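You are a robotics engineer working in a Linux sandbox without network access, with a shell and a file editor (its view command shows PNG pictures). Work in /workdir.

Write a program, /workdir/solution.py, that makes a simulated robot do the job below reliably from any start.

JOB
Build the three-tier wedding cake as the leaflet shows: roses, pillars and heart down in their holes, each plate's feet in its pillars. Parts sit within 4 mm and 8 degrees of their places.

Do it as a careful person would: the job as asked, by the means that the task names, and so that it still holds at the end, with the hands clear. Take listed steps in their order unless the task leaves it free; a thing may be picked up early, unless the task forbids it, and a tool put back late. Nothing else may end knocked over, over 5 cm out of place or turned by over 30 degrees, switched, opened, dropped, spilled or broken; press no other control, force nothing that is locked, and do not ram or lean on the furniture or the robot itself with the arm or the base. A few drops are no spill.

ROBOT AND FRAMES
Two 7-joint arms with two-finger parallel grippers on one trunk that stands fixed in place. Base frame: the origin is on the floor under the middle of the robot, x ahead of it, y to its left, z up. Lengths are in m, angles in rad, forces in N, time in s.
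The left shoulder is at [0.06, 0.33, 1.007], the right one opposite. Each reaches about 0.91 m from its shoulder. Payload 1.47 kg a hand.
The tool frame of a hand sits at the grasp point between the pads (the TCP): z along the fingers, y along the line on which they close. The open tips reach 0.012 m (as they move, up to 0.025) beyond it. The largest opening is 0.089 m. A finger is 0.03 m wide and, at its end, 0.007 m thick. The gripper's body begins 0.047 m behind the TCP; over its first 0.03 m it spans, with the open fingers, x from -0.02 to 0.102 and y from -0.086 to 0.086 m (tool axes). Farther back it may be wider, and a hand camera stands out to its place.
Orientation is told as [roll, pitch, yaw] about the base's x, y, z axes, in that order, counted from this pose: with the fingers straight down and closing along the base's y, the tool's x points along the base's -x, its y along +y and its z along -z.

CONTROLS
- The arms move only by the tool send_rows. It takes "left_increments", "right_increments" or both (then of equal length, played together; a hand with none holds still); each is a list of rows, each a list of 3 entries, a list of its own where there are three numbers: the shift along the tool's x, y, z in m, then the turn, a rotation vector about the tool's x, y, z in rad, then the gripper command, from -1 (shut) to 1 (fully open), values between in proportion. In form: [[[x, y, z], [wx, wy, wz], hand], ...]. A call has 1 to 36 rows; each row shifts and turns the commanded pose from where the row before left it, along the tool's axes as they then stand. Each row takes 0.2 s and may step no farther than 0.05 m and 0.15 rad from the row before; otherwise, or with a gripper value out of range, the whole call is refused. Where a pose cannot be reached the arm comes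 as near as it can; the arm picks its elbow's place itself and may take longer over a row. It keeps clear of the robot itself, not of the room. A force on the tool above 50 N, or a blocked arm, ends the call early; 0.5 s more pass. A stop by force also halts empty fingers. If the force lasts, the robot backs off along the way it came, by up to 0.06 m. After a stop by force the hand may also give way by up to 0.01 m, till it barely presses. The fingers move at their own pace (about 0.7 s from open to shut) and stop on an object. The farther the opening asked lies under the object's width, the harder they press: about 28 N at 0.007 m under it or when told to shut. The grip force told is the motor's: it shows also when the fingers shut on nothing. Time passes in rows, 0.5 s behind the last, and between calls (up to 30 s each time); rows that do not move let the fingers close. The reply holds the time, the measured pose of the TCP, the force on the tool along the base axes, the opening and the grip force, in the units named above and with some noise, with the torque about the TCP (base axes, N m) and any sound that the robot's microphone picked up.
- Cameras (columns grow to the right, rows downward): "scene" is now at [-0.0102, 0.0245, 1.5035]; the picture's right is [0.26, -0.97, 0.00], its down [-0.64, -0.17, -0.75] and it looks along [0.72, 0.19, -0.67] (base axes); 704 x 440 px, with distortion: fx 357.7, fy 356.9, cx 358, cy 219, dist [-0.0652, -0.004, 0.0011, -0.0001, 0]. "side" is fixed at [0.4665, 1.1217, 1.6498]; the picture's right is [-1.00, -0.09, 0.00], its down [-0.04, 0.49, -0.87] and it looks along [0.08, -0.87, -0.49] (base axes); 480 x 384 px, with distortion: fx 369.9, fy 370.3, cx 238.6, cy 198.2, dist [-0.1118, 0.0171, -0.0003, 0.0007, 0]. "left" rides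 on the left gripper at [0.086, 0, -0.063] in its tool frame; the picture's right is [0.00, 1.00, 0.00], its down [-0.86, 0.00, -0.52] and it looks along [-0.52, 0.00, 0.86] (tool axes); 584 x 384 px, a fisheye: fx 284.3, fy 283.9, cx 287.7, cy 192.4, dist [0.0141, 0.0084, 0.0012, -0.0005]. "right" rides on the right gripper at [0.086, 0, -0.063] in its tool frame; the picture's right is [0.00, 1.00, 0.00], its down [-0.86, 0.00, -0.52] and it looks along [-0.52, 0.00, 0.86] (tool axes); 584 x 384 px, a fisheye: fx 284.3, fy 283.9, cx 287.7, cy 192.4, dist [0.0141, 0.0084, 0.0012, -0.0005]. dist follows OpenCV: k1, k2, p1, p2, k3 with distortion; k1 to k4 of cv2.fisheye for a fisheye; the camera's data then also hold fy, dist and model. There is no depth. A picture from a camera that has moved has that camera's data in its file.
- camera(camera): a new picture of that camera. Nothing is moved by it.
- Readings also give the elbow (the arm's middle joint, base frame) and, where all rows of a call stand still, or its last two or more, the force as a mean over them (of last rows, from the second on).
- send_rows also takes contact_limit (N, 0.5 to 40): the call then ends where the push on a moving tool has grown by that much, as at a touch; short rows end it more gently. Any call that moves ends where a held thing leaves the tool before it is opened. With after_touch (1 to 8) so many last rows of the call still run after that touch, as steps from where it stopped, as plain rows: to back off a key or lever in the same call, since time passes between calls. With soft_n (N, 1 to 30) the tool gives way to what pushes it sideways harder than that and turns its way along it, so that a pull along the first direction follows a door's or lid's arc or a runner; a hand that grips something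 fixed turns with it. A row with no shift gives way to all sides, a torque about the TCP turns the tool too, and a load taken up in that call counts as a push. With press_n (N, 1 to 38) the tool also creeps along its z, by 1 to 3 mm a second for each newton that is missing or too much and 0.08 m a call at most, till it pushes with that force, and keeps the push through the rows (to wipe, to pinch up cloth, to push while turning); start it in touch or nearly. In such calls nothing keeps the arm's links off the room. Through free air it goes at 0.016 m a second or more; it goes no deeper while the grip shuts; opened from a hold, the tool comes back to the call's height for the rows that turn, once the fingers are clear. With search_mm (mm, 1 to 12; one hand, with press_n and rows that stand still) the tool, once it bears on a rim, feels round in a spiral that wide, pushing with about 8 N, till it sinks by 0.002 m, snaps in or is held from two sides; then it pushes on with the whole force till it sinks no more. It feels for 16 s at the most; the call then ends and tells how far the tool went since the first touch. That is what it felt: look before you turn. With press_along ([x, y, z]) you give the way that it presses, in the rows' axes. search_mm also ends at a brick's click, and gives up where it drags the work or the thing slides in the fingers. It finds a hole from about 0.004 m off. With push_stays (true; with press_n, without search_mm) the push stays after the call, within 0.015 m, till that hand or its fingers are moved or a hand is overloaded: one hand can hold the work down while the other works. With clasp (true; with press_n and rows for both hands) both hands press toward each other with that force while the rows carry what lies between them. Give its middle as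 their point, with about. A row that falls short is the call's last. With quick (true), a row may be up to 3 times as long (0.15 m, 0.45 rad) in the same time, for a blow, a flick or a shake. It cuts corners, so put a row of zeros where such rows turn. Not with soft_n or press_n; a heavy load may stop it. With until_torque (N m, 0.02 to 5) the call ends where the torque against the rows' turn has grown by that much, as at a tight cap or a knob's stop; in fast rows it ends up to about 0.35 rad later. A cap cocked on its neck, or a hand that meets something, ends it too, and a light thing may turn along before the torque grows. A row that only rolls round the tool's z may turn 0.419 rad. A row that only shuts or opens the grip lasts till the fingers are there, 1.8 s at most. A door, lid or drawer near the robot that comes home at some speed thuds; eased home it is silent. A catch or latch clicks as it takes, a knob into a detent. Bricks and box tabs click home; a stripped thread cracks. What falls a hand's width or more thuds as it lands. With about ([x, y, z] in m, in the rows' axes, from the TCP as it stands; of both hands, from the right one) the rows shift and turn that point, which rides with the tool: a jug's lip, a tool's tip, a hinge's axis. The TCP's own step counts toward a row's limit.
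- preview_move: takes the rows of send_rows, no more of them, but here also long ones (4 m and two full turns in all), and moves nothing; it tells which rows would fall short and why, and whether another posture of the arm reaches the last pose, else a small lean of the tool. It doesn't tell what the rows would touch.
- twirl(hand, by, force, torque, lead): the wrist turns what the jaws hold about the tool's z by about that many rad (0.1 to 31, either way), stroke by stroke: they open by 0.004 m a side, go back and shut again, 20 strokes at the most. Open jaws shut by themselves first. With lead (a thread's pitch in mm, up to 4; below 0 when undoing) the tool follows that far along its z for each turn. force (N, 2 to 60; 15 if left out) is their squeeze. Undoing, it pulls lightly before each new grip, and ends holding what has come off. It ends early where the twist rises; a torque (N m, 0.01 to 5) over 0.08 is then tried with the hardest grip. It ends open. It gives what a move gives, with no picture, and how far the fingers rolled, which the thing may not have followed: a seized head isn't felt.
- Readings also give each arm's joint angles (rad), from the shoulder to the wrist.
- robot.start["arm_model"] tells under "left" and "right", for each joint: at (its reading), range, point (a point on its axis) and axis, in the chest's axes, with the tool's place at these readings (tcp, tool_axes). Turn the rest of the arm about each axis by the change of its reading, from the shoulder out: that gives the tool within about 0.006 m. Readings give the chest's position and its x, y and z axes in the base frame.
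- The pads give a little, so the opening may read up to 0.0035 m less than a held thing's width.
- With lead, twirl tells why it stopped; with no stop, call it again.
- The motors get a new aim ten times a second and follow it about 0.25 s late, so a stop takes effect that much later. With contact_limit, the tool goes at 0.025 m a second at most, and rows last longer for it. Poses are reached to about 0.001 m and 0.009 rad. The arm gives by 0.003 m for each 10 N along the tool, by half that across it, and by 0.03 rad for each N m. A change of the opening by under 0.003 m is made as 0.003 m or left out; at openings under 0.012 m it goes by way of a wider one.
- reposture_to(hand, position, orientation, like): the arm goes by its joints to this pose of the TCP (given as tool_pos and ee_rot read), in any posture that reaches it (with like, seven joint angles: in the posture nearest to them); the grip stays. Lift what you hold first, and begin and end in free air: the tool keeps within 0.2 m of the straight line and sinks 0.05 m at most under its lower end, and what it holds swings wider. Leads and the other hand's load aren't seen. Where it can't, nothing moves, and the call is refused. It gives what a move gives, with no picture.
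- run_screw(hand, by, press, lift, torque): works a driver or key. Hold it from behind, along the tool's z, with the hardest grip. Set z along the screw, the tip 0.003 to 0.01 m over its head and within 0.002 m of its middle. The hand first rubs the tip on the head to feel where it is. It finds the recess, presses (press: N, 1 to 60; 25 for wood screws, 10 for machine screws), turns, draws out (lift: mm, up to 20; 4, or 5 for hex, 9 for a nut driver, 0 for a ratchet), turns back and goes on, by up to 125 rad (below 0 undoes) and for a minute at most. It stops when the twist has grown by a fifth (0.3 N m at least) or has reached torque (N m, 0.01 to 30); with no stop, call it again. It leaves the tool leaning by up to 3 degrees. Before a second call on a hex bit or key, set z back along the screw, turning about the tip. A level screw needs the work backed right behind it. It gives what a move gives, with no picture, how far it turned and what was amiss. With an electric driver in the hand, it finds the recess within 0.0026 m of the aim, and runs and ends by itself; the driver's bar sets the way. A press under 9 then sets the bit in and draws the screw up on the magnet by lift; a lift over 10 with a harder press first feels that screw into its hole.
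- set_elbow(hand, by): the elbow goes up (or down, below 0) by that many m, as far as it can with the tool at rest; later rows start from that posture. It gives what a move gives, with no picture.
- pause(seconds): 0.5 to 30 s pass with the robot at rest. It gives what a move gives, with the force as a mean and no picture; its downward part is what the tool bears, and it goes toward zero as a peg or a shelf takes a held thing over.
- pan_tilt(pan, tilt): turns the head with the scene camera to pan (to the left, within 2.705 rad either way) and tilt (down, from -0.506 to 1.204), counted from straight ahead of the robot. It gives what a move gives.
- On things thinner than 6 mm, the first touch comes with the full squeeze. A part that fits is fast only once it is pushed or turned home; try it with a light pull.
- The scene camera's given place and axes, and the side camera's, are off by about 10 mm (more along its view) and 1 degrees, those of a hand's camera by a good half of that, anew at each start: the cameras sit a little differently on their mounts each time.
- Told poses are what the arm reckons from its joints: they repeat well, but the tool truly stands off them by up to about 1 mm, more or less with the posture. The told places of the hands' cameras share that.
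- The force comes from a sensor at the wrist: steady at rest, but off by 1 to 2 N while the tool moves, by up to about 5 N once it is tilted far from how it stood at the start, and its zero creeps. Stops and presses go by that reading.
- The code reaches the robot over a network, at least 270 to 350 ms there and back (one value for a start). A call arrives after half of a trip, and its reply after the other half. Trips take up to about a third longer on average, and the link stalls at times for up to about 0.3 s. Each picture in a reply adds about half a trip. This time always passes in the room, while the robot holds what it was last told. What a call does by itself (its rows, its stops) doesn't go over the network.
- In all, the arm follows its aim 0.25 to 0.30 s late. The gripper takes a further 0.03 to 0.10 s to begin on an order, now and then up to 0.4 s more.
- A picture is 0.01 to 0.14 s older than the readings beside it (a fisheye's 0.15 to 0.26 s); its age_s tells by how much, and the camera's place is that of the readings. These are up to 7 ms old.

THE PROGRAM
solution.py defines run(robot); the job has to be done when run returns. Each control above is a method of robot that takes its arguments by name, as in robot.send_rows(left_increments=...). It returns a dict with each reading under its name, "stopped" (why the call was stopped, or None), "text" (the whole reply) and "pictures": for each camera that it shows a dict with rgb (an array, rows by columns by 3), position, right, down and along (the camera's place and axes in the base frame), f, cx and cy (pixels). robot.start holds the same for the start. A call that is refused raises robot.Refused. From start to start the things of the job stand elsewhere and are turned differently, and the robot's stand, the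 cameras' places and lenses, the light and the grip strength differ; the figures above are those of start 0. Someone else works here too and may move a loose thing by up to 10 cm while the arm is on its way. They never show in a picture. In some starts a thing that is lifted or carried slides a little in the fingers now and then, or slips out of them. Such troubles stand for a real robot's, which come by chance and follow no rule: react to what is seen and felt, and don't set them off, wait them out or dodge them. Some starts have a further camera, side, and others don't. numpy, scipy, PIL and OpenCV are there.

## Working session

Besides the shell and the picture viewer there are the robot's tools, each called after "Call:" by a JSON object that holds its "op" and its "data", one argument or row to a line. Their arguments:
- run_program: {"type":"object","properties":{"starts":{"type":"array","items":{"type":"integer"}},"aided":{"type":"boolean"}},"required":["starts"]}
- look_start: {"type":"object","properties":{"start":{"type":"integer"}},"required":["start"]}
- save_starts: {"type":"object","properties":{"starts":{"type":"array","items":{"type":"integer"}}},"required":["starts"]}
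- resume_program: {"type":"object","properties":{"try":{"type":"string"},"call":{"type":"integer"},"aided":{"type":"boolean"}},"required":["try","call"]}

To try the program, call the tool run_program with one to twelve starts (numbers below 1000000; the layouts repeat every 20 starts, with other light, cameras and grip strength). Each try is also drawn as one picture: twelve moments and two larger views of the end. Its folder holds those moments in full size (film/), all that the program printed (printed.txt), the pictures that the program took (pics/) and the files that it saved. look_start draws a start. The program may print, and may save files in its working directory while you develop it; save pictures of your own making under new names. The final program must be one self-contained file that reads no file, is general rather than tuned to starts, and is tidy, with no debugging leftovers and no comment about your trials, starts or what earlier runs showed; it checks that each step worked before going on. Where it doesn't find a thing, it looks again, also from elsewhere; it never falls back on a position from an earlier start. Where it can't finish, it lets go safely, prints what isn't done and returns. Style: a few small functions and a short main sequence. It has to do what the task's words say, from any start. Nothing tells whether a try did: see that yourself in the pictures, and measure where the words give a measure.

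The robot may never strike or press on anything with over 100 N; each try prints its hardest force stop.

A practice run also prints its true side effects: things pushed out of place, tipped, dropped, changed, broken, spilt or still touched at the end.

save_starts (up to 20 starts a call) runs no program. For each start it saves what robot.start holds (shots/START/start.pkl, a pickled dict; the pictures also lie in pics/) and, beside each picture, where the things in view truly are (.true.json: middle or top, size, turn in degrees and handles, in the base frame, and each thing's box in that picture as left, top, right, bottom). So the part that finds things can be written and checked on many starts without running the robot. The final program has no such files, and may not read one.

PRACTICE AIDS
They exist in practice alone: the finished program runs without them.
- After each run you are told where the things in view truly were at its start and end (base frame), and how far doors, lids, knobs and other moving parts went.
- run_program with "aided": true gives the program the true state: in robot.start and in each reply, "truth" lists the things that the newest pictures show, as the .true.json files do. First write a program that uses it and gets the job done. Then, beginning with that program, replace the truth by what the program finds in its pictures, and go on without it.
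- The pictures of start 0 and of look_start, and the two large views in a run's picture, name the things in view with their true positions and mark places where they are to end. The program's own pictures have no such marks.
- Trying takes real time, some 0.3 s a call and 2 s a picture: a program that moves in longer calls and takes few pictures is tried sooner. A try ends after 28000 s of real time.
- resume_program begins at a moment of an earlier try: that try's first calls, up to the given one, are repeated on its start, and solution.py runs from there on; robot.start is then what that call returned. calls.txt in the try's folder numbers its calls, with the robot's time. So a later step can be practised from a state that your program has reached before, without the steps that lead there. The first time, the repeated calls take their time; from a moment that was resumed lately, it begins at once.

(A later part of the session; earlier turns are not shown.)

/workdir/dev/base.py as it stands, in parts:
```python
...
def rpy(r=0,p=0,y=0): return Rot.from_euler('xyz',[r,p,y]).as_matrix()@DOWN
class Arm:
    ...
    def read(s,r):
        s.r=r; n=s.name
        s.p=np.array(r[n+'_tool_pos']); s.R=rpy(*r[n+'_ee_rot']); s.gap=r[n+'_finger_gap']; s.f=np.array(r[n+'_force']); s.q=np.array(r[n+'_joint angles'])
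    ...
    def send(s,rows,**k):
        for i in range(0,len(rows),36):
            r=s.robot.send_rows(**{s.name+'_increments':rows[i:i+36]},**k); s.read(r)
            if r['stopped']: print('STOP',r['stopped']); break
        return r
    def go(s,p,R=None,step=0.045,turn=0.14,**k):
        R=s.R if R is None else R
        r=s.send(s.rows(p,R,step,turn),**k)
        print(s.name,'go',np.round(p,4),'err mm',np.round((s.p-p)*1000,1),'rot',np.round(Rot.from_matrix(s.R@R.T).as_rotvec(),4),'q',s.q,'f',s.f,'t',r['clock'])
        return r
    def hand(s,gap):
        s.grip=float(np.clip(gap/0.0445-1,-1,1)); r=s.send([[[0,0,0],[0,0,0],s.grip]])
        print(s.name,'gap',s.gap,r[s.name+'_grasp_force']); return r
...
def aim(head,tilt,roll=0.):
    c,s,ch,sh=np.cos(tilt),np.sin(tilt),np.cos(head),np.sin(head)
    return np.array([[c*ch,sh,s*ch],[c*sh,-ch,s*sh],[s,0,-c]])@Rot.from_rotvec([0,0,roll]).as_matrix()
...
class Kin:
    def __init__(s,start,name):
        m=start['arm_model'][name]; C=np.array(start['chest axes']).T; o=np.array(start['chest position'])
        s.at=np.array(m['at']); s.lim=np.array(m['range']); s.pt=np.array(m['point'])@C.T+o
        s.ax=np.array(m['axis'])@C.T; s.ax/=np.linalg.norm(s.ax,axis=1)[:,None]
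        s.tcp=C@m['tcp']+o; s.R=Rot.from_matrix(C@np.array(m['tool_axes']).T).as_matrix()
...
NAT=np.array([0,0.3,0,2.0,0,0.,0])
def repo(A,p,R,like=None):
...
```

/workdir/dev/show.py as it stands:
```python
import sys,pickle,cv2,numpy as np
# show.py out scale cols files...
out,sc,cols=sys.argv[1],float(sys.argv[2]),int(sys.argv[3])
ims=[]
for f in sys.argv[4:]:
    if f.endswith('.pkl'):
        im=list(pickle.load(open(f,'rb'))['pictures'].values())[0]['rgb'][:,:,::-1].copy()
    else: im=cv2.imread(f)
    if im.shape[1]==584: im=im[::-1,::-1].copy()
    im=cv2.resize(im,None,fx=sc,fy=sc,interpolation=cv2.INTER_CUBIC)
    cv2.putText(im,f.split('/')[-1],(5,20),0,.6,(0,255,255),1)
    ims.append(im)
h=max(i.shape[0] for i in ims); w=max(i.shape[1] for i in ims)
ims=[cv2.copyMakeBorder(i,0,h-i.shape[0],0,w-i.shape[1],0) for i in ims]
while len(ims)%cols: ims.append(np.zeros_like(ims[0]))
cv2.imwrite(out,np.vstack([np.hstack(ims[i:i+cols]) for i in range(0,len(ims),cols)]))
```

View /workdir/dev/m.png

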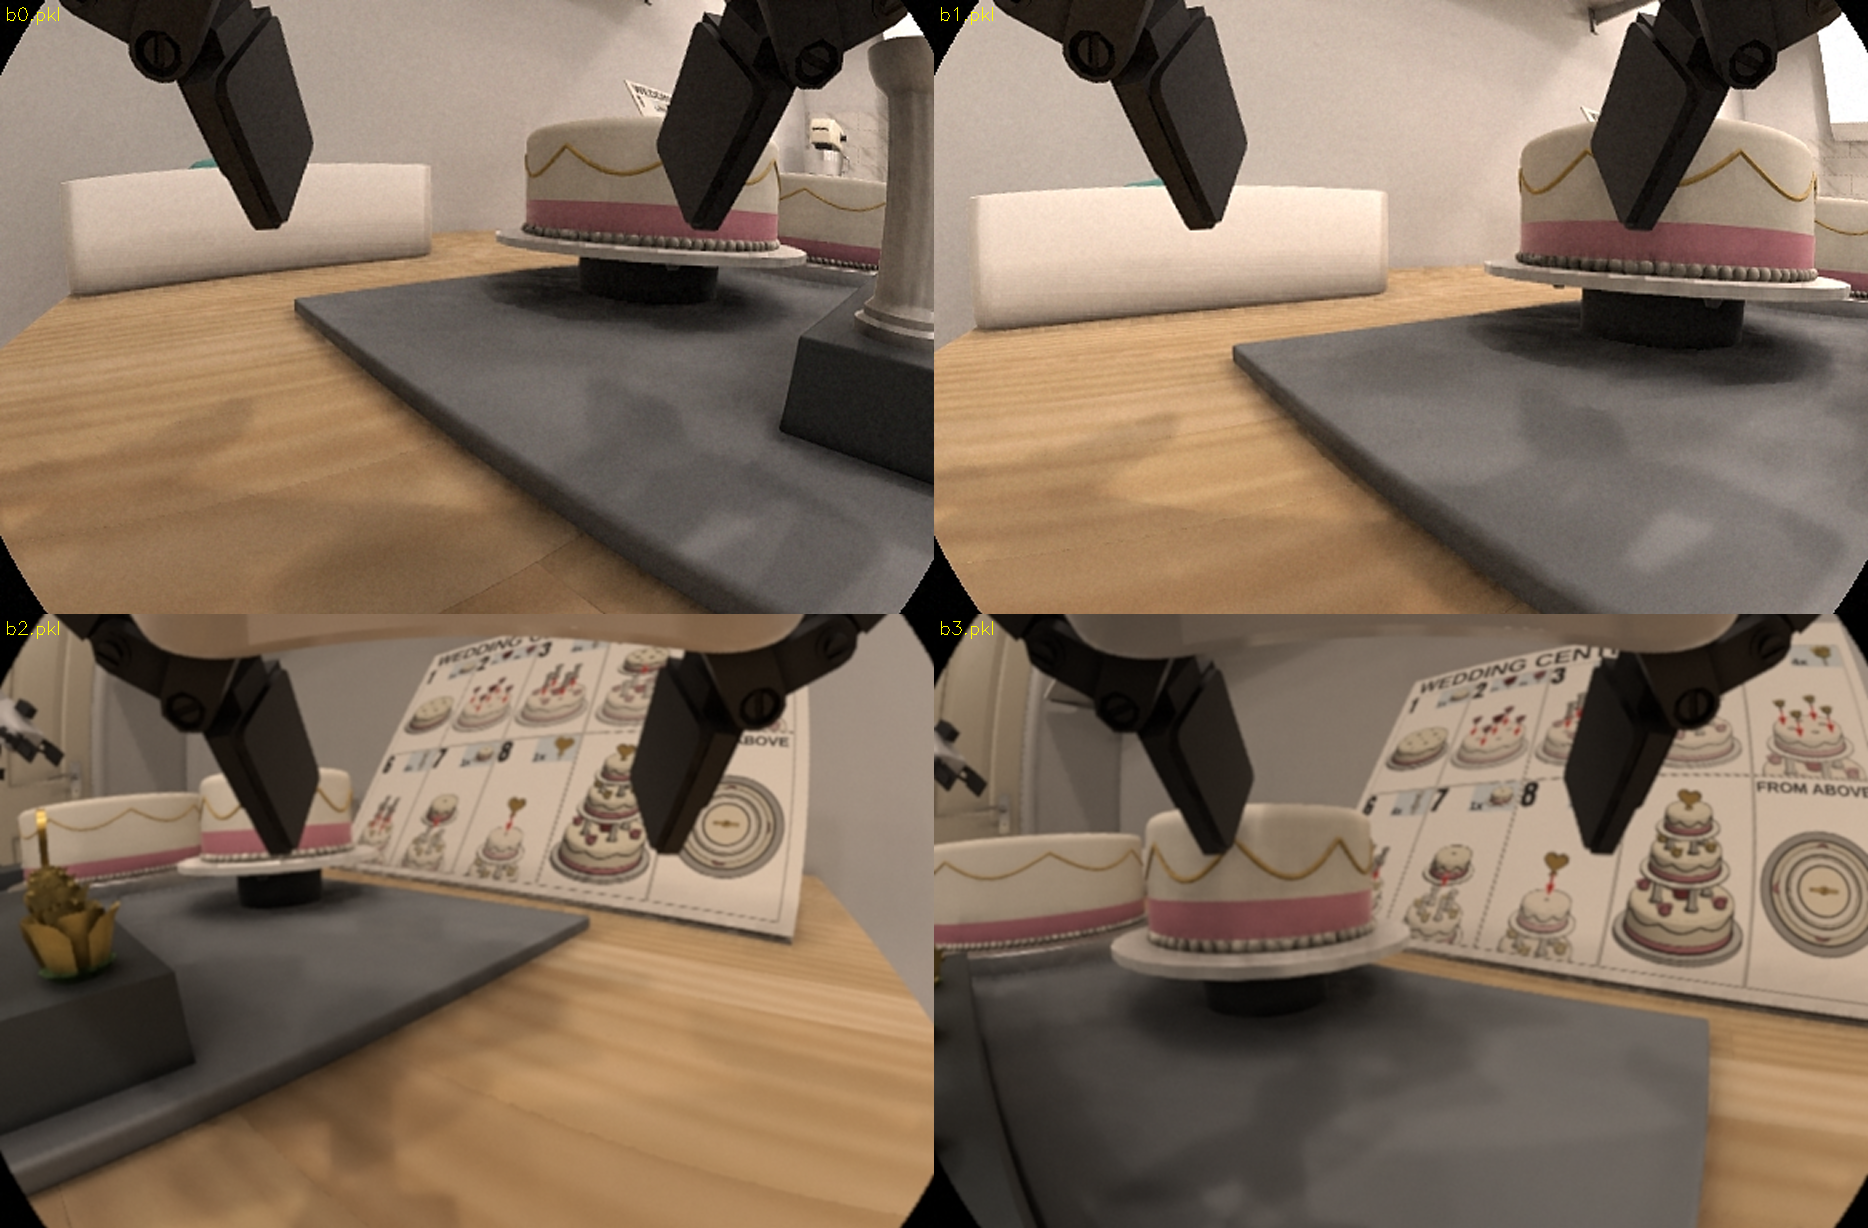

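View /workdir/dev/m2.png

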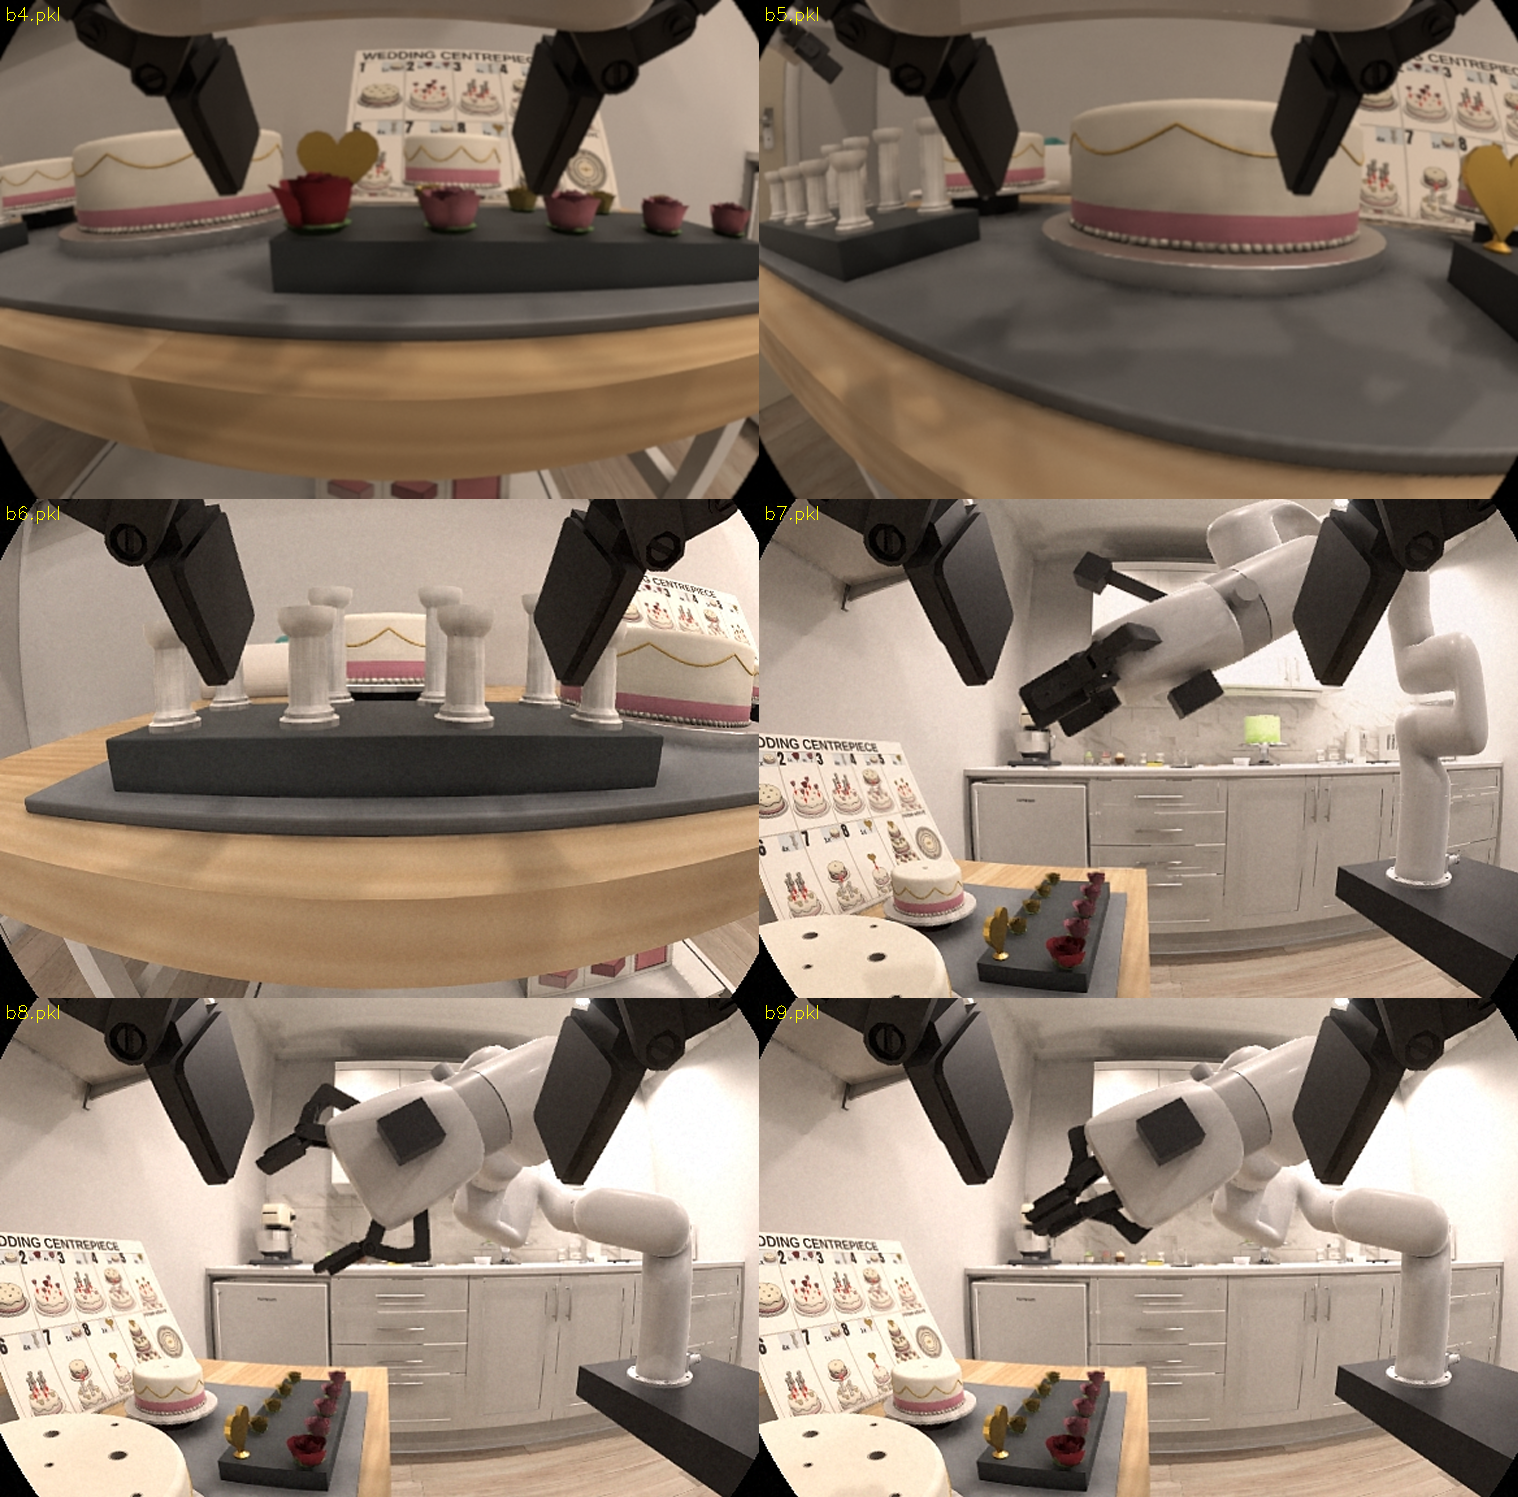

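```bash
cd /workdir; cat > dev/cam.py <<'E'
import numpy as np, cv2, pickle
from scipy.spatial.transform import Rotation as Rot
class View:
    def __init__(s,pic,fix=None):
        s.pic=pic; s.rgb=pic['rgb']; s.o=np.array(pic['position'],float)
        s.R=Rot.from_matrix(np.c_[pic['right'],pic['down'],pic['along']]).as_matrix()
        if fix is not None:
            s.o=s.o+s.R@fix[:3]; s.R=s.R@Rot.from_rotvec(fix[3:]).as_matrix()
        s.K=np.array([[pic['f'],0,pic['cx']],[0,pic['fy'],pic['cy']],[0,0,1.]]); s.d=np.array(pic['dist'],float); s.fish=pic['model']=='fisheye'
    def px(s,P):
        P=np.asarray(P,float); c=(P.reshape(-1,3)-s.o)@s.R
        if s.fish:
            r=np.hypot(c[:,0],c[:,1])+1e-12; t=np.arctan2(r,c[:,2]); k=s.d
            u=c[:,:2]*(t*(1+k[0]*t**2+k[1]*t**4+k[2]*t**6+k[3]*t**8)/r)[:,None]*np.diag(s.K)[:2]+s.K[:2,2]
        else: u=cv2.projectPoints(c,np.zeros(3),np.zeros(3),s.K,s.d)[0][:,0]
        return u.reshape(P.shape[:-1]+(2,))
    def ray(s,u):
        u=np.asarray(u,float); f=cv2.fisheye.undistortPoints if s.fish else cv2.undistortPoints
        n=f(u.reshape(-1,1,2),s.K,s.d)[:,0]; d=np.c_[n,np.ones(len(n))]@s.R.T
        return (d/np.linalg.norm(d,axis=1)[:,None]).reshape(u.shape[:-1]+(3,))
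    def hit(s,u,z):
        d=s.ray(u); return s.o+d*((z-s.o[2])/d[...,2])[...,None]
    def plane(s,o,ex,ey,w,h,res):
        g=np.mgrid[0:h,0:w]; P=np.array(o)+(g[1]-(w-1)/2)[...,None]*res*np.array(ex)+(g[0]-(h-1)/2)[...,None]*res*np.array(ey)
        u=s.px(P).astype(np.float32); return cv2.remap(s.rgb,u[...,0],u[...,1],cv2.INTER_CUBIC)
def load(f,fix=None):
    r=pickle.load(open(f,'rb')); return View(list(r['pictures'].values())[0],fix),r
def grid(im,res,step=0.01,lab=2):
    im=np.ascontiguousarray(im[:,:,::-1]); h,w=im.shape[:2]; ov=im.copy()
    for k in range(-60,61):
        x=int(round((w-1)/2+k*step/res)); y=int(round((h-1)/2+k*step/res)); c=(0,0,255) if k==0 else (0,200,0)
        cv2.line(ov,(x,0),(x,h),c,1); cv2.line(ov,(0,y),(w,y),c,1)
    im=cv2.addWeighted(im,.7,ov,.3,0)
    for k in range(-60,61,lab):
        x=int(round((w-1)/2+k*step/res)); y=int(round((h-1)/2+k*step/res))
        cv2.putText(im,str(round(k*step*1000)),(x-8,10),0,.35,(255,0,0),1); cv2.putText(im,str(round(-k*step*1000)),(0,y+4),0,.35,(255,0,0),1)
    return im
E
cat > dev/t2.py <<'E'
import sys; sys.path.insert(0,'dev')
from base import *; from cam import *
out=[]
for n,ax in (('b7',0),('b9',1)):
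    v,r=load(f'runs/004_start18/{n}.pkl'); R=rpy(*r['right_ee_rot']); p=np.array(r['right_tool_pos'])
    print(R.T@(v.o-p))
    out.append(grid(v.plane(p,R[:,2],-R[:,ax],1800,800,0.0003),0.0003)[:,:1050])
cv2.imwrite('dev/m.png',np.vstack(out))
E
python3 dev/t2.py
```

```text
Traceback (most recent call last):
  File "/workdir/dev/t2.py", line 5, in <module>
    v,r=load(f'runs/004_start18/{n}.pkl'); R=rpy(*r['right_ee_rot']); p=np.array(r['right_tool_pos'])
                                                  ~^^^^^^^^^^^^^^^^
KeyError: 'right_ee_rot'
```

View /workdir/dev/m.png

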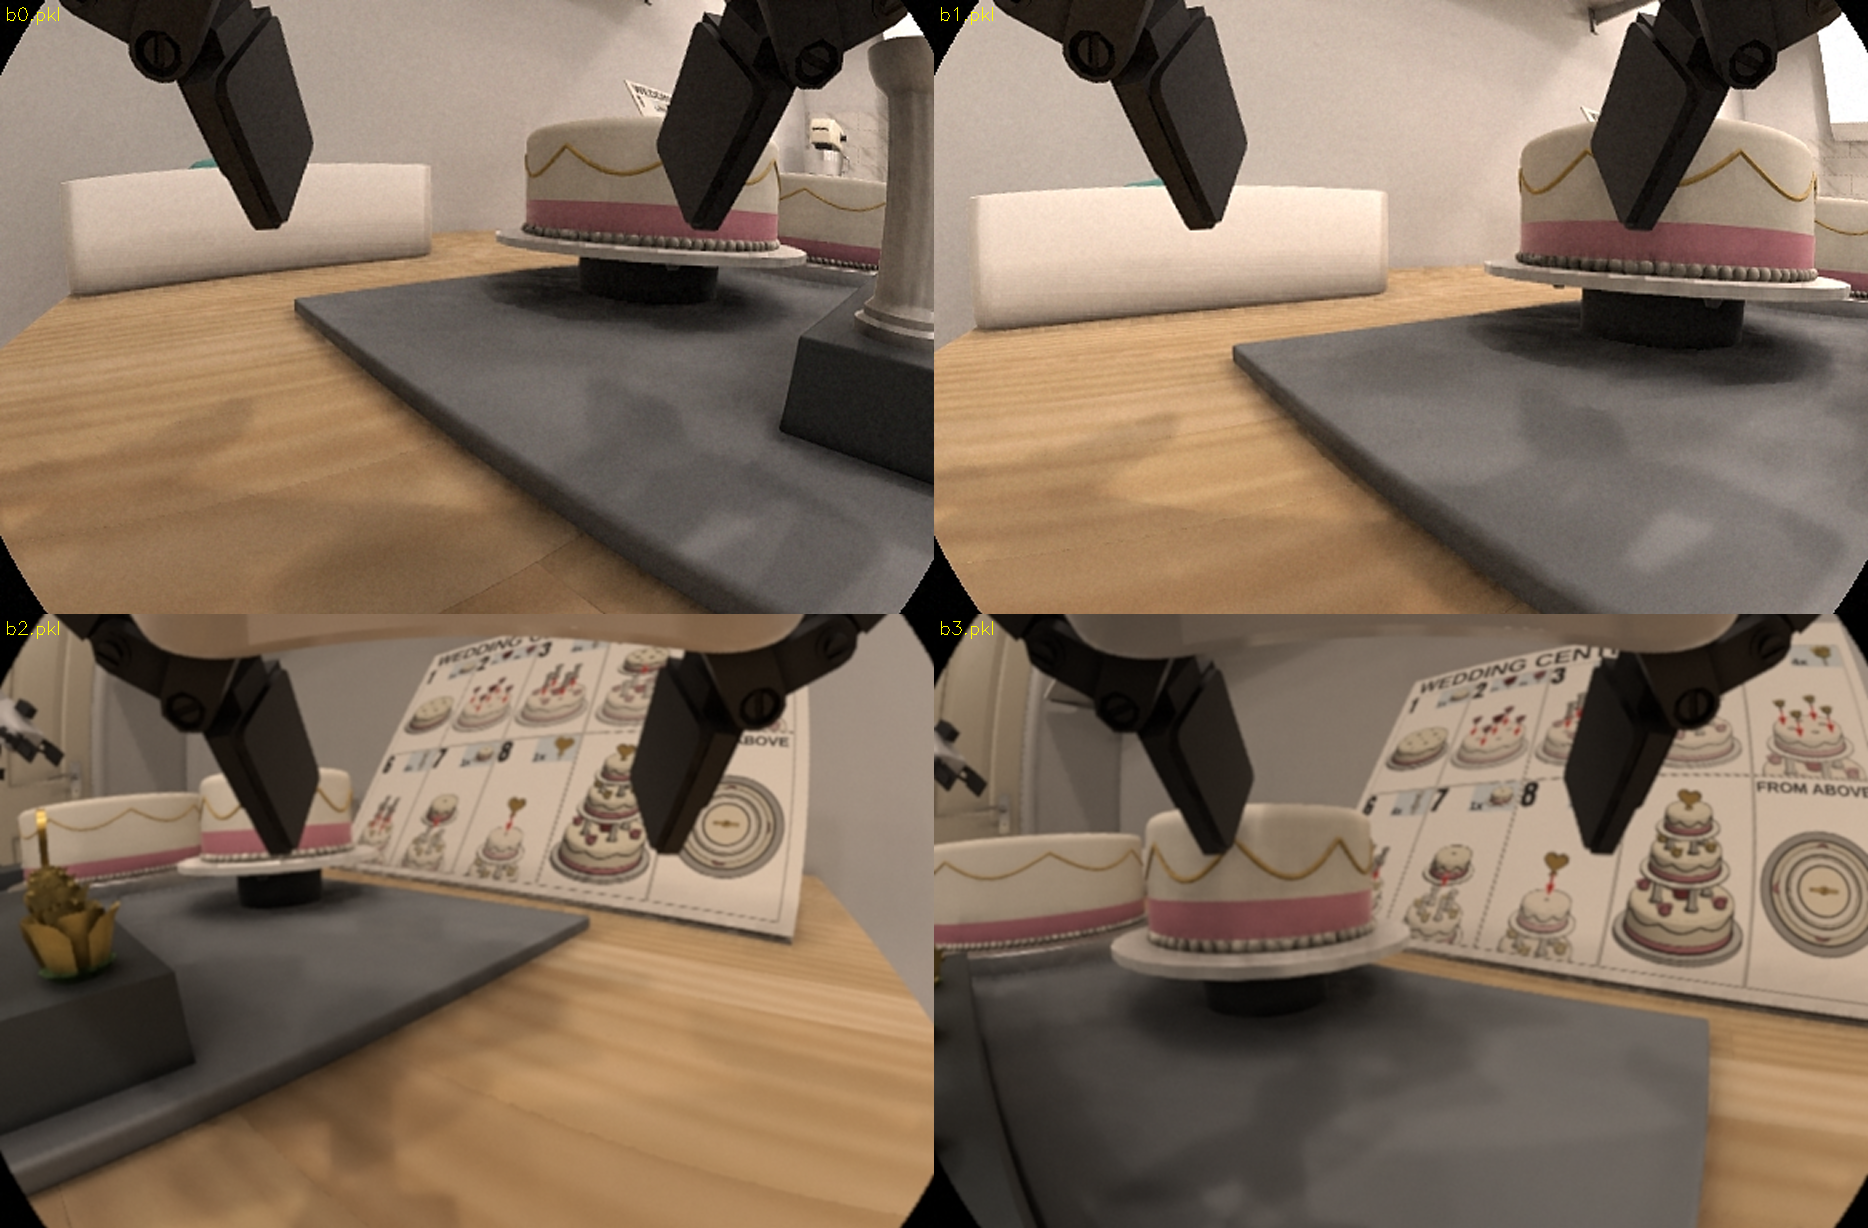

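```bash
cd /workdir; rm -f dev/m.png; cat > dev/t2.py <<'E'
import sys; sys.path.insert(0,'dev')
from base import *; from cam import *
out=[]
for n,ax,roll in (('b7',0,0),('b9',1,np.pi/2)):
    v,r=load(f'runs/004_start18/{n}.pkl'); R=aim(0,np.radians(60),roll); p=np.array([0.62,-0.1,1.0])
    print(R.T@(v.o-p), list(r))
    out.append(grid(v.plane(p,R[:,2],-R[:,ax],1300,560,0.0004),0.0004)[:,:760])
cv2.imwrite('dev/m.png',np.hstack(out))
E
python3 dev/t2.py
```

```text
[-0.07162928 -0.2981     -0.03866556] ['stopped', 'text', 'taken', 'pictures']
[-0.2985      0.07179268 -0.03914857] ['stopped', 'text', 'taken', 'pictures']
```

View /workdir/dev/m.png

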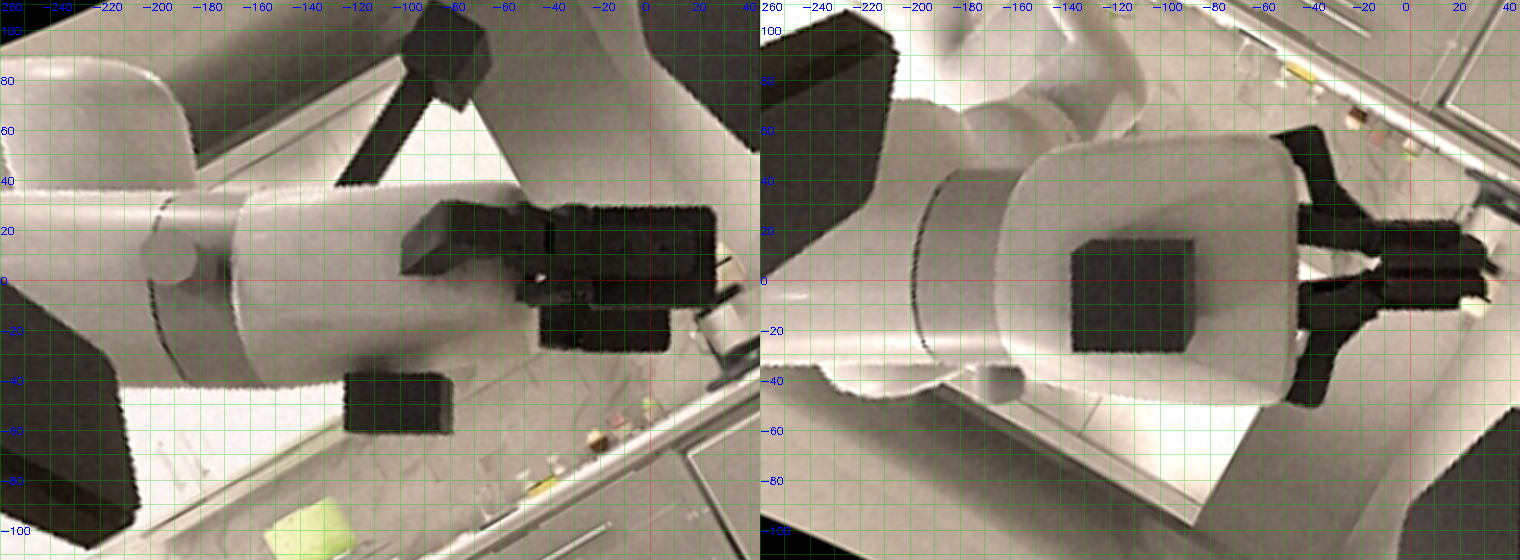

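```bash
cd /workdir; cat >> dev/base.py <<'E'
def shot(A,name):
    r=A.robot.camera(camera=A.name); r['arm']=(A.p,A.R,A.gap,A.q); pickle.dump(r,open(name+'.pkl','wb'))
E
cat dev/base.py > solution.py; cat >> solution.py <<'E'
def campose(target,head,look,dist,roll=0):
    # camera axis through target, leaning `look` from vertical
    R=aim(head,look+0.544,0); a=R@[-0.52,0,0.855]
    R=R@Rot.from_rotvec([0,0,roll]).as_matrix(); a=R@[-0.52,0,0.855]
    return np.array(target)-a*dist-R@[0.086,0,-0.063],R
def run(robot):
    R=Arm(robot,'right'); L=Arm(robot,'left'); d=np.radians
    repo(L,[0.55,0.4,1.0],aim(0,d(50)),NAT)
    repo(R,[0.55,-0.4,1.0],aim(0,d(50)),NAT)
    for A,sg in ((L,1),(R,-1)):
        for i,(h,lk,di,ro) in enumerate([(25,20,.22,0),(25,20,.22,50),(25,20,.22,-50),(25,5,.2,0),(25,45,.2,0),(0,20,.2,0),(50,20,.2,0),(25,20,.28,0),(25,20,.17,0)]):
            A.go(*campose([0.777,0.035,0.821],-sg*d(h),d(lk),di,d(ro))); shot(A,f'c{A.name[0]}{i}')
        A.go([0.72,0.035+sg*0.02,0.87],aim(-sg*d(25),d(45))); shot(A,f'f{A.name[0]}0')
        for k,g in enumerate((0.06,0.03,0.0)):
            A.hand(g); shot(A,f'f{A.name[0]}{k+1}')
        A.hand(0.089)
        A.go([0.72,0.035+sg*0.02,0.93])
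        for i,(h,lk,di,ro) in enumerate([(0,20,.18,0),(20,40,.18,0),(-20,10,.18,0)]):
            A.go(*campose([0.822,0.3,0.823] if sg>0 else [0.825,-0.2,0.815],-sg*d(h),d(lk),di,d(ro))); shot(A,f't{A.name[0]}{i}')
        A.go([0.55,sg*0.4,1.0],aim(0,d(50)))
    g=R.grip
    for k in range(3):
        R.send([[[0,0,0],[0,0,0],g]]); print('zero',R.p,R.r['right_ee_rot'])
    for s in (0.0002,)*6+(-0.0002,)*6+(0.001,-0.001,0.001,-0.001):
        R.send([[[0,s,0],[0,0,0],g]]); print('step',s,R.p,R.r['right_ee_rot'],R.r['clock'])
    for s in (1,-1,1,-1):
        R.send([[[0,s*0.03,0],[0,0,0],g]]*3); print('step',s,R.p,R.r['right_ee_rot'])
        R.read(robot.pause(seconds=0.5)); print('  pause',R.p,R.r['right_ee_rot'])
    T=aim(0,d(55)); h=np.array([1.,0,0])
    def pick(A,xy,z,gap,name,O):
        p=np.r_[xy,z]-0.011*h
        A.hand(gap); A.go(p+[0,0,0.06],T); shot(A,name+'0'); A.go(p,step=0.01,contact_limit=5); shot(A,name+'1'); A.hand(0); shot(A,name+'2')
        A.go(p+[0,0,0.03],step=0.005); print(A.read(robot.pause(seconds=1)),A.f,A.gap); shot(A,name+'3')
        sg=1 if A is L else -1
        A.go([0.6,sg*0.05,0.95]); 
        repo(O,[0.58,-sg*0.03,0.985],aim(sg*d(80),d(55),np.pi)); shot(O,name+'4'); pickle.dump((A.p,A.R),open(name+'4p.pkl','wb'))
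        repo(O,[0.55,-sg*0.4,1.0],aim(0,d(50)),NAT)
        A.go(p+[0,0,0.03]); A.go(p+[0,0,0.003]); A.go(p,step=0.004,contact_limit=5); A.hand(gap); A.go(p+[0,0,0.08])
        A.go([0.55,sg*0.4,1.0],aim(0,d(50)))
    pick(R,[0.627,-0.19],0.789,0.05,'pk',L)
    pick(L,[0.682,0.272],0.817,0.05,'lp',R)
E
```

```text
(no output)
```

Call:
{"op": "run_program", "data": {
  "starts": [18]
}}

```text
start 18: the program ran to its end; ended at 213 s after 139 calls; force stops 0; side effects: none; picture: runs/005_start18/film.png
truly, at the start (base frame, m): bottom cake tier middle [0.777, 0.035, 0.779], turned -90.0 degrees; pink sugar rose middle [0.627, -0.37, 0.762], turned -90.0 degrees; pink sugar rose middle [0.627, -0.31, 0.762], turned -90.0 degrees; pink sugar rose middle [0.627, -0.25, 0.762], turned -90.0 degrees; pink sugar rose middle [0.627, -0.19, 0.762], turned -90.0 degrees; large red sugar rose middle [0.627, -0.13, 0.765], turned -90.0 degrees; long pillar middle [0.682, 0.21, 0.783], turned -90.0 degrees; long pillar middle [0.682, 0.272, 0.783], turned -90.0 degrees; long pillar middle [0.682, 0.334, 0.783], turned -90.0 degrees; long pillar middle [0.682, 0.396, 0.783], turned -90.0 degrees; middle cake tier middle [0.822, 0.3, 0.79], turned -90.0 degrees; small yellow sugar rose middle [0.697, -0.37, 0.76], turned -90.0 degrees; small yellow sugar rose middle [0.697, -0.31, 0.76], turned -90.0 degrees; small yellow sugar rose middle [0.697, -0.25, 0.76], turned -90.0 degrees; small yellow sugar rose middle [0.697, -0.19, 0.76], turned -90.0 degrees; short pillar middle [0.617, 0.21, 0.773], turned -90.0 degrees
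truly, at the end (base frame, m): bottom cake tier middle [0.777, 0.035, 0.779], turned -90.0 degrees; pink sugar rose middle [0.627, -0.37, 0.762], turned -90.0 degrees; pink sugar rose middle [0.627, -0.31, 0.762], turned -90.0 degrees; pink sugar rose middle [0.627, -0.25, 0.762], turned -90.0 degrees; pink sugar rose middle [0.628, -0.19, 0.762], turned -92.0 degrees; large red sugar rose middle [0.627, -0.129, 0.765], turned -90.0 degrees; long pillar middle [0.681, 0.209, 0.783], turned -89.0 degrees; long pillar middle [0.681, 0.271, 0.783], turned -91.0 degrees; long pillar middle [0.682, 0.334, 0.783], turned -90.0 degrees; long pillar middle [0.682, 0.396, 0.783], turned -90.0 degrees; middle cake tier middle [0.822, 0.3, 0.79], turned -90.0 degrees; small yellow sugar rose middle [0.697, -0.37, 0.76], turned -90.0 degrees; small yellow sugar rose middle [0.697, -0.31, 0.76], turned -90.0 degrees; small yellow sugar rose middle [0.697, -0.25, 0.76], turned -90.0 degrees; small yellow sugar rose middle [0.697, -0.19, 0.76], turned -90.0 degrees; short pillar middle [0.617, 0.21, 0.773], turned -90.0 degrees
  0.2 11.8] rot [ 0.004  -0.021  -0.0024] q [ 1.532  1.103 -1.148  2.129  2.782  0.358 -1.676] f [ 0.2  1.4 22.1] t 173.2
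STOP stopped in row 3 (right hand): the force on the tool changed by as much as was asked; the commanded pose now lies on the row's line, as far along as the tool got
right go [ 0.616 -0.19   0.789] err mm [ 4.4  0.5 13. ] rot [-0.0011 -0.007  -0.0015] q [ 1.539  1.122 -1.152  2.129  2.796  0.363 -1.67 ] f [-0.4 -0.2  0.3] t 174.9
right gap 0.0503 0.1
right go [ 0.616 -0.19   0.869] err mm [ 0.4 -1.  -0.1] rot [0. 0. 0.] q [ 1.599  0.922 -1.246  2.166  2.623  0.271 -1.674] f [-0.4  0.   0.1] t 177.8
right go [ 0.55 -0.4   1.  ] err mm [ 0.   1.1 -0.3] rot [-0.     -0.0003 -0.0004] q [ 2.112  0.449 -2.22   2.501  1.592  0.344 -1.414] f [-0.4  0.1  0.3] t 179.9
left gap 0.0496 0.0
left go [0.671 0.272 0.877] err mm [ 0.2  0.  -0.5] rot [-0.0012  0.0029  0.002 ] q [ 0.827  0.607 -0.853  2.309 -0.349 -0.604  0.7  ] f [ 0.3 -0.4  0. ] t 183.8
left go [0.671 0.272 0.817] err mm [0.6 0.4 0.2] rot [ 0.    -0.001 -0.   ] q [ 0.764  0.798 -0.773  2.267 -0.255 -0.735  0.716] f [ 0.3 -0.5  0. ] t 187.9
left gap 0.0245 28.0
left go [0.671 0.272 0.847] err mm [-0.2 -0.4  0. ] rot [0. 0. 0.] q [ 0.787  0.695 -0.799  2.295 -0.29  -0.67   0.691] f [ 0.2 -0.4 -0.4] t 192.9
None [ 0.2 -0.5 -0.4] 0.0245
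left go [0.6  0.05 0.95] err mm [-1.   1.   0.2] rot [ 0.    -0.001  0.003] q [ 1.799  0.674 -1.281  2.283  0.222 -0.112  0.628] f [0.3 0.1 0. ] t 197.5
refused it found no way there; nothing moved
right repo [ 0.55 -0.4   1.  ] ik [ 0.39 -0.33 -0.56  2.68 -0.02 -0.12 -0.2 ] 0.0 got [ 0.384 -0.326 -0.525  2.676  0.122 -0.115 -0.319] [0.3 0.3 0.7] None 202.1
left go [0.671 0.272 0.847] err mm [ 1.4 -1.7 -0.3] rot [ 0.0011 -0.001  -0.0105] q [ 0.77   0.693 -0.78   2.29  -0.283 -0.674  0.672] f [ 0.3 -0.6  0.2] t 204.3
left go [0.671 0.272 0.82 ] err mm [0.6 0.9 1. ] rot [ 0.0011 -0.      0.0016] q [ 0.744  0.775 -0.749  2.272 -0.246 -0.731  0.677] f [ 0.  -0.7 -0.4] t 205.5
left go [0.671 0.272 0.817] err mm [-0.5 -0.6  0.4] rot [ 0.0017 -0.002   0.0015] q [ 0.75   0.787 -0.747  2.274 -0.23  -0.738  0.675] f [0.2 0.  1.5] t 206.8
left gap 0.0503 0.0
left go [0.671 0.272 0.897] err mm [-0.7  0.5  0.4] rot [0.    0.002 0.   ] q [ 0.806  0.513 -0.819  2.327 -0.316 -0.552  0.602] f [ 0.1 -0.6 -0.2] t 209.5
left go [0.55 0.4  1.  ] err mm [ 1.4 -0.6 -0.9] rot [-0.0057 -0.0054  0.0017] q [ 0.41  -0.319 -0.527  2.672  0.229 -0.129 -0.403] f [ 0.2 -0.3 -0.1] t 212.8
```

```bash
cd /workdir; D=runs/005_start18; cut -c1-175 $D/printed.txt | sed -n 3,12p;  cut -c1-175 $D/printed.txt | sed -n 39,82p; rm -f dev/m.png; python3 dev/show.py dev/m.png 1.0 3 $D/pk[1-4].pkl $D/lp[013].pkl $D/cl1.pkl $D/fl0.pkl
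```

```text
left go [0.7048 0.0687 0.9216] err mm [ 0.1 -0.1 -2. ] rot [ 0.0043 -0.0042 -0.0022] q [ 3.058 -0.674 -2.351  1.726  1.372 -0.403 -1.648] f [ 0.3 -0.2  0. ] t 11.1
left go [0.6899 0.0516 0.9137] err mm [-0.9  0.8  0.3] rot [ 0.0003  0.0032 -0.0016] q [ 2.957 -0.78  -2.136  1.749  1.285 -0.56  -2.529] f [-0.7 -0.6 -0.1] t 14.1
left go [0.7082 0.0911 0.9137] err mm [ 0.7 -0.6 -0.1] rot [0.0016 0.0031 0.0043] q [ 2.745 -1.077 -1.784  1.665  1.234 -0.78  -1.108] f [ 0.  -0.3 -0.3] t 18.2
left go [0.7324 0.0558 0.9188] err mm [-6.2  8.9 -1.6] rot [-0.1698  0.0033  0.1637] q [ 3.065 -1.306 -1.581  0.969  1.482 -1.079 -2.396] f [-0.3 -0.4 -0.1] t 21.2
left go [0.6859 0.0775 0.8643] err mm [-0.1  0.6  1.3] rot [0.001  0.0011 0.0017] q [ 2.587 -1.604 -1.773  2.044  0.065 -1.045 -1.52 ] f [ 0.4 -0.1 -0.4] t 23.8
left go [0.7042 0.035  0.9027] err mm [-3.6  6.2 -6.1] rot [-0.0176 -0.0735 -0.0754] q [ 3.054 -1.415 -1.639  1.466  0.775 -1.307 -1.676] f [ 0.  -0.2 -0.2] t 26.3
left go [0.7302 0.0908 0.9027] err mm [-2.1 -3.9 -1.2] rot [ 0.0009 -0.0009  0.0716] q [ 2.738 -1.4   -1.491  1.257  1.637 -0.808 -3.051] f [-0.3 -0.2 -0.3] t 29.1
left go [0.6863 0.0773 0.978 ] err mm [-0.3  0.3  0.2] rot [-0.0048  0.0001 -0.0037] q [ 2.726 -1.129 -1.55   1.628  1.293 -0.972 -2.131] f [ 0.1 -0.2 -0.4] t 31.5
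left go [0.7202 0.0615 0.8745] err mm [0.6 0.  0.9] rot [0.0044 0.0035 0.0028] q [ 2.841 -1.286 -1.721  1.55   1.079 -0.883 -2.028] f [-0.3 -0.3 -0.1] t 33.6
left go [0.72  0.055 0.87 ] err mm [-0.4  1.1 -1.3] rot [-0.0073 -0.0039 -0.0032] q [ 2.929 -1.272 -1.742  1.37   1.297 -0.894 -2.218] f [ 0.  -0.3 -0.1] t 35.4
right go [ 0.7741 -0.1815  0.8884] err mm [-0.6 -0.8  0.4] rot [ 0.0069 -0.0009  0.0044] q [ 0.979  0.916 -0.901  1.604  0.471  0.34   0.457] f [-0.7 -0.2  0. ] t 107.1
right go [ 0.55 -0.4   1.  ] err mm [-0.4  1.   1.2] rot [-0.0013  0.0007  0.0001] q [ 2.599  0.298 -2.63   2.508  1.457  0.131 -1.379] f [-0.3  0.   0.9] t 111.0
zero [ 0.5497 -0.3992  1.0011] [0.004, 0.871, -3.14]
zero [ 0.5497 -0.3992  1.0011] [0.004, 0.871, -3.14]
zero [ 0.5497 -0.3992  1.0011] [0.004, 0.871, -3.14]
step 0.0002 [ 0.5498 -0.399   1.0012] [0.004, 0.871, -3.14] 115.5
step 0.0002 [ 0.5497 -0.3992  1.001 ] [0.004, 0.871, -3.14] 116.7
step 0.0002 [ 0.5497 -0.4001  1.0011] [0.005, 0.871, -3.14] 117.8
step 0.0002 [ 0.5496 -0.4     1.0009] [0.004, 0.871, -3.14] 119.0
step 0.0002 [ 0.5496 -0.4     1.0009] [0.004, 0.871, -3.14] 120.2
step 0.0002 [ 0.5496 -0.4     1.0009] [0.004, 0.871, -3.14] 121.4
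step -0.0002 [ 0.5496 -0.4     1.0009] [0.004, 0.871, -3.14] 122.7
step -0.0002 [ 0.5496 -0.4     1.0009] [0.004, 0.871, -3.14] 123.8
step -0.0002 [ 0.5496 -0.4     1.0009] [0.004, 0.871, -3.14] 125.0
step -0.0002 [ 0.5496 -0.4     1.0009] [0.004, 0.871, -3.14] 126.1
step -0.0002 [ 0.5497 -0.3993  1.0011] [0.004, 0.871, -3.14] 127.4
step -0.0002 [ 0.5497 -0.3993  1.0011] [0.004, 0.871, -3.14] 128.5
step 0.001 [ 0.5497 -0.4003  1.0011] [0.004, 0.871, -3.14] 129.7
step -0.001 [ 0.5497 -0.3992  1.0008] [0.004, 0.871, -3.14] 130.8
step 0.001 [ 0.5498 -0.4004  1.001 ] [0.004, 0.871, -3.14] 132.1
step -0.001 [ 0.5497 -0.3992  1.0009] [0.004, 0.871, -3.14] 133.2
step 1 [ 0.5494 -0.4893  1.0017] [0.002, 0.871, -3.138]
  pause [ 0.5494 -0.4895  1.0015] [0.004, 0.871, -3.14]
step -1 [ 0.5494 -0.3994  1.001 ] [0.005, 0.871, -3.14]
  pause [ 0.5495 -0.3996  1.0009] [0.004, 0.871, -3.14]
step 1 [ 0.5492 -0.4885  1.0013] [0.004, 0.871, -3.14]
  pause [ 0.5493 -0.4886  1.0013] [0.004, 0.871, -3.14]
step -1 [ 0.5501 -0.3993  1.0013] [0.004, 0.871, -3.14]
  pause [ 0.5498 -0.3999  1.0014] [0.004, 0.871, -3.14]
right gap 0.05 0.0
right go [ 0.616 -0.19   0.849] err mm [ 0.5  0.  -1.1] rot [-0.0051 -0.0051  0.0032] q [ 1.475  0.81  -1.127  2.117  2.801  0.215 -1.967] f [-0.5  0.2  0.1] t 150.7
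right go [ 0.616 -0.19   0.789] err mm [-0.7  0.5  0.5] rot [ 0.0011  0.     -0.0004] q [ 1.471  1.028 -1.084  2.115  2.871  0.328 -1.847] f [-0.1 -1.4  0.9] t 155.5
right gap 0.032 27.9
right go [ 0.616 -0.19   0.819] err mm [ 0.5 -1.2 -0.1] rot [-0.0051 -0.      0.0008] q [ 1.508  0.977 -1.138  2.133  2.756  0.302 -1.773] f [-0.4 -0.4 -0.1] t 160.3
None [-0.4 -0.2  0.1] 0.032
right go [ 0.6  -0.05  0.95] err mm [ 0.1 -0.9  0.9] rot [0. 0. 0.] q [ 1.524  0.651 -0.934  1.78   2.478 -0.305 -1.681] f [ 0.  -1.3  0.2] t 164.9
refused it found no way there; nothing moved
left repo [0.55 0.4  1.  ] ik [ 0.39 -0.33 -0.56  2.68 -0.02 -0.12 -0.2 ] 0.0 got [ 0.386 -0.325 -0.511  2.674  0.194 -0.117 -0.377] [0.2 0.3 0.6] None 170.0
right go [ 0.616 -0.19   0.819] err mm [ 0.   0.9 -0.5] rot [ 0.0012 -0.002   0.0026] q [ 1.538  1.026 -1.157  2.14   2.716  0.318 -1.682] f [-0.7 -0.4  0.4] t 171.9
right go [ 0.616 -0.19   0.792] err mm [ 4.1  0.2 11.8] rot [ 0.004  -0.021  -0.0024] q [ 1.532  1.103 -1.148  2.129  2.782  0.358 -1.676] f [ 0.2  1.4 22.1] t 173.2
STOP stopped in row 3 (right hand): the force on the tool changed by as much as was asked; the commanded pose now lies on the row's line, as far along as the tool got
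right go [ 0.616 -0.19   0.789] err mm [ 4.4  0.5 13. ] rot [-0.0011 -0.007  -0.0015] q [ 1.539  1.122 -1.152  2.129  2.796  0.363 -1.67 ] f [-0.4 -0.2  0.3] t 174.9
right gap 0.0503 0.1
right go [ 0.616 -0.19   0.869] err mm [ 0.4 -1.  -0.1] rot [0. 0. 0.] q [ 1.599  0.922 -1.246  2.166  2.623  0.271 -1.674] f [-0.4  0.   0.1] t 177.8
```

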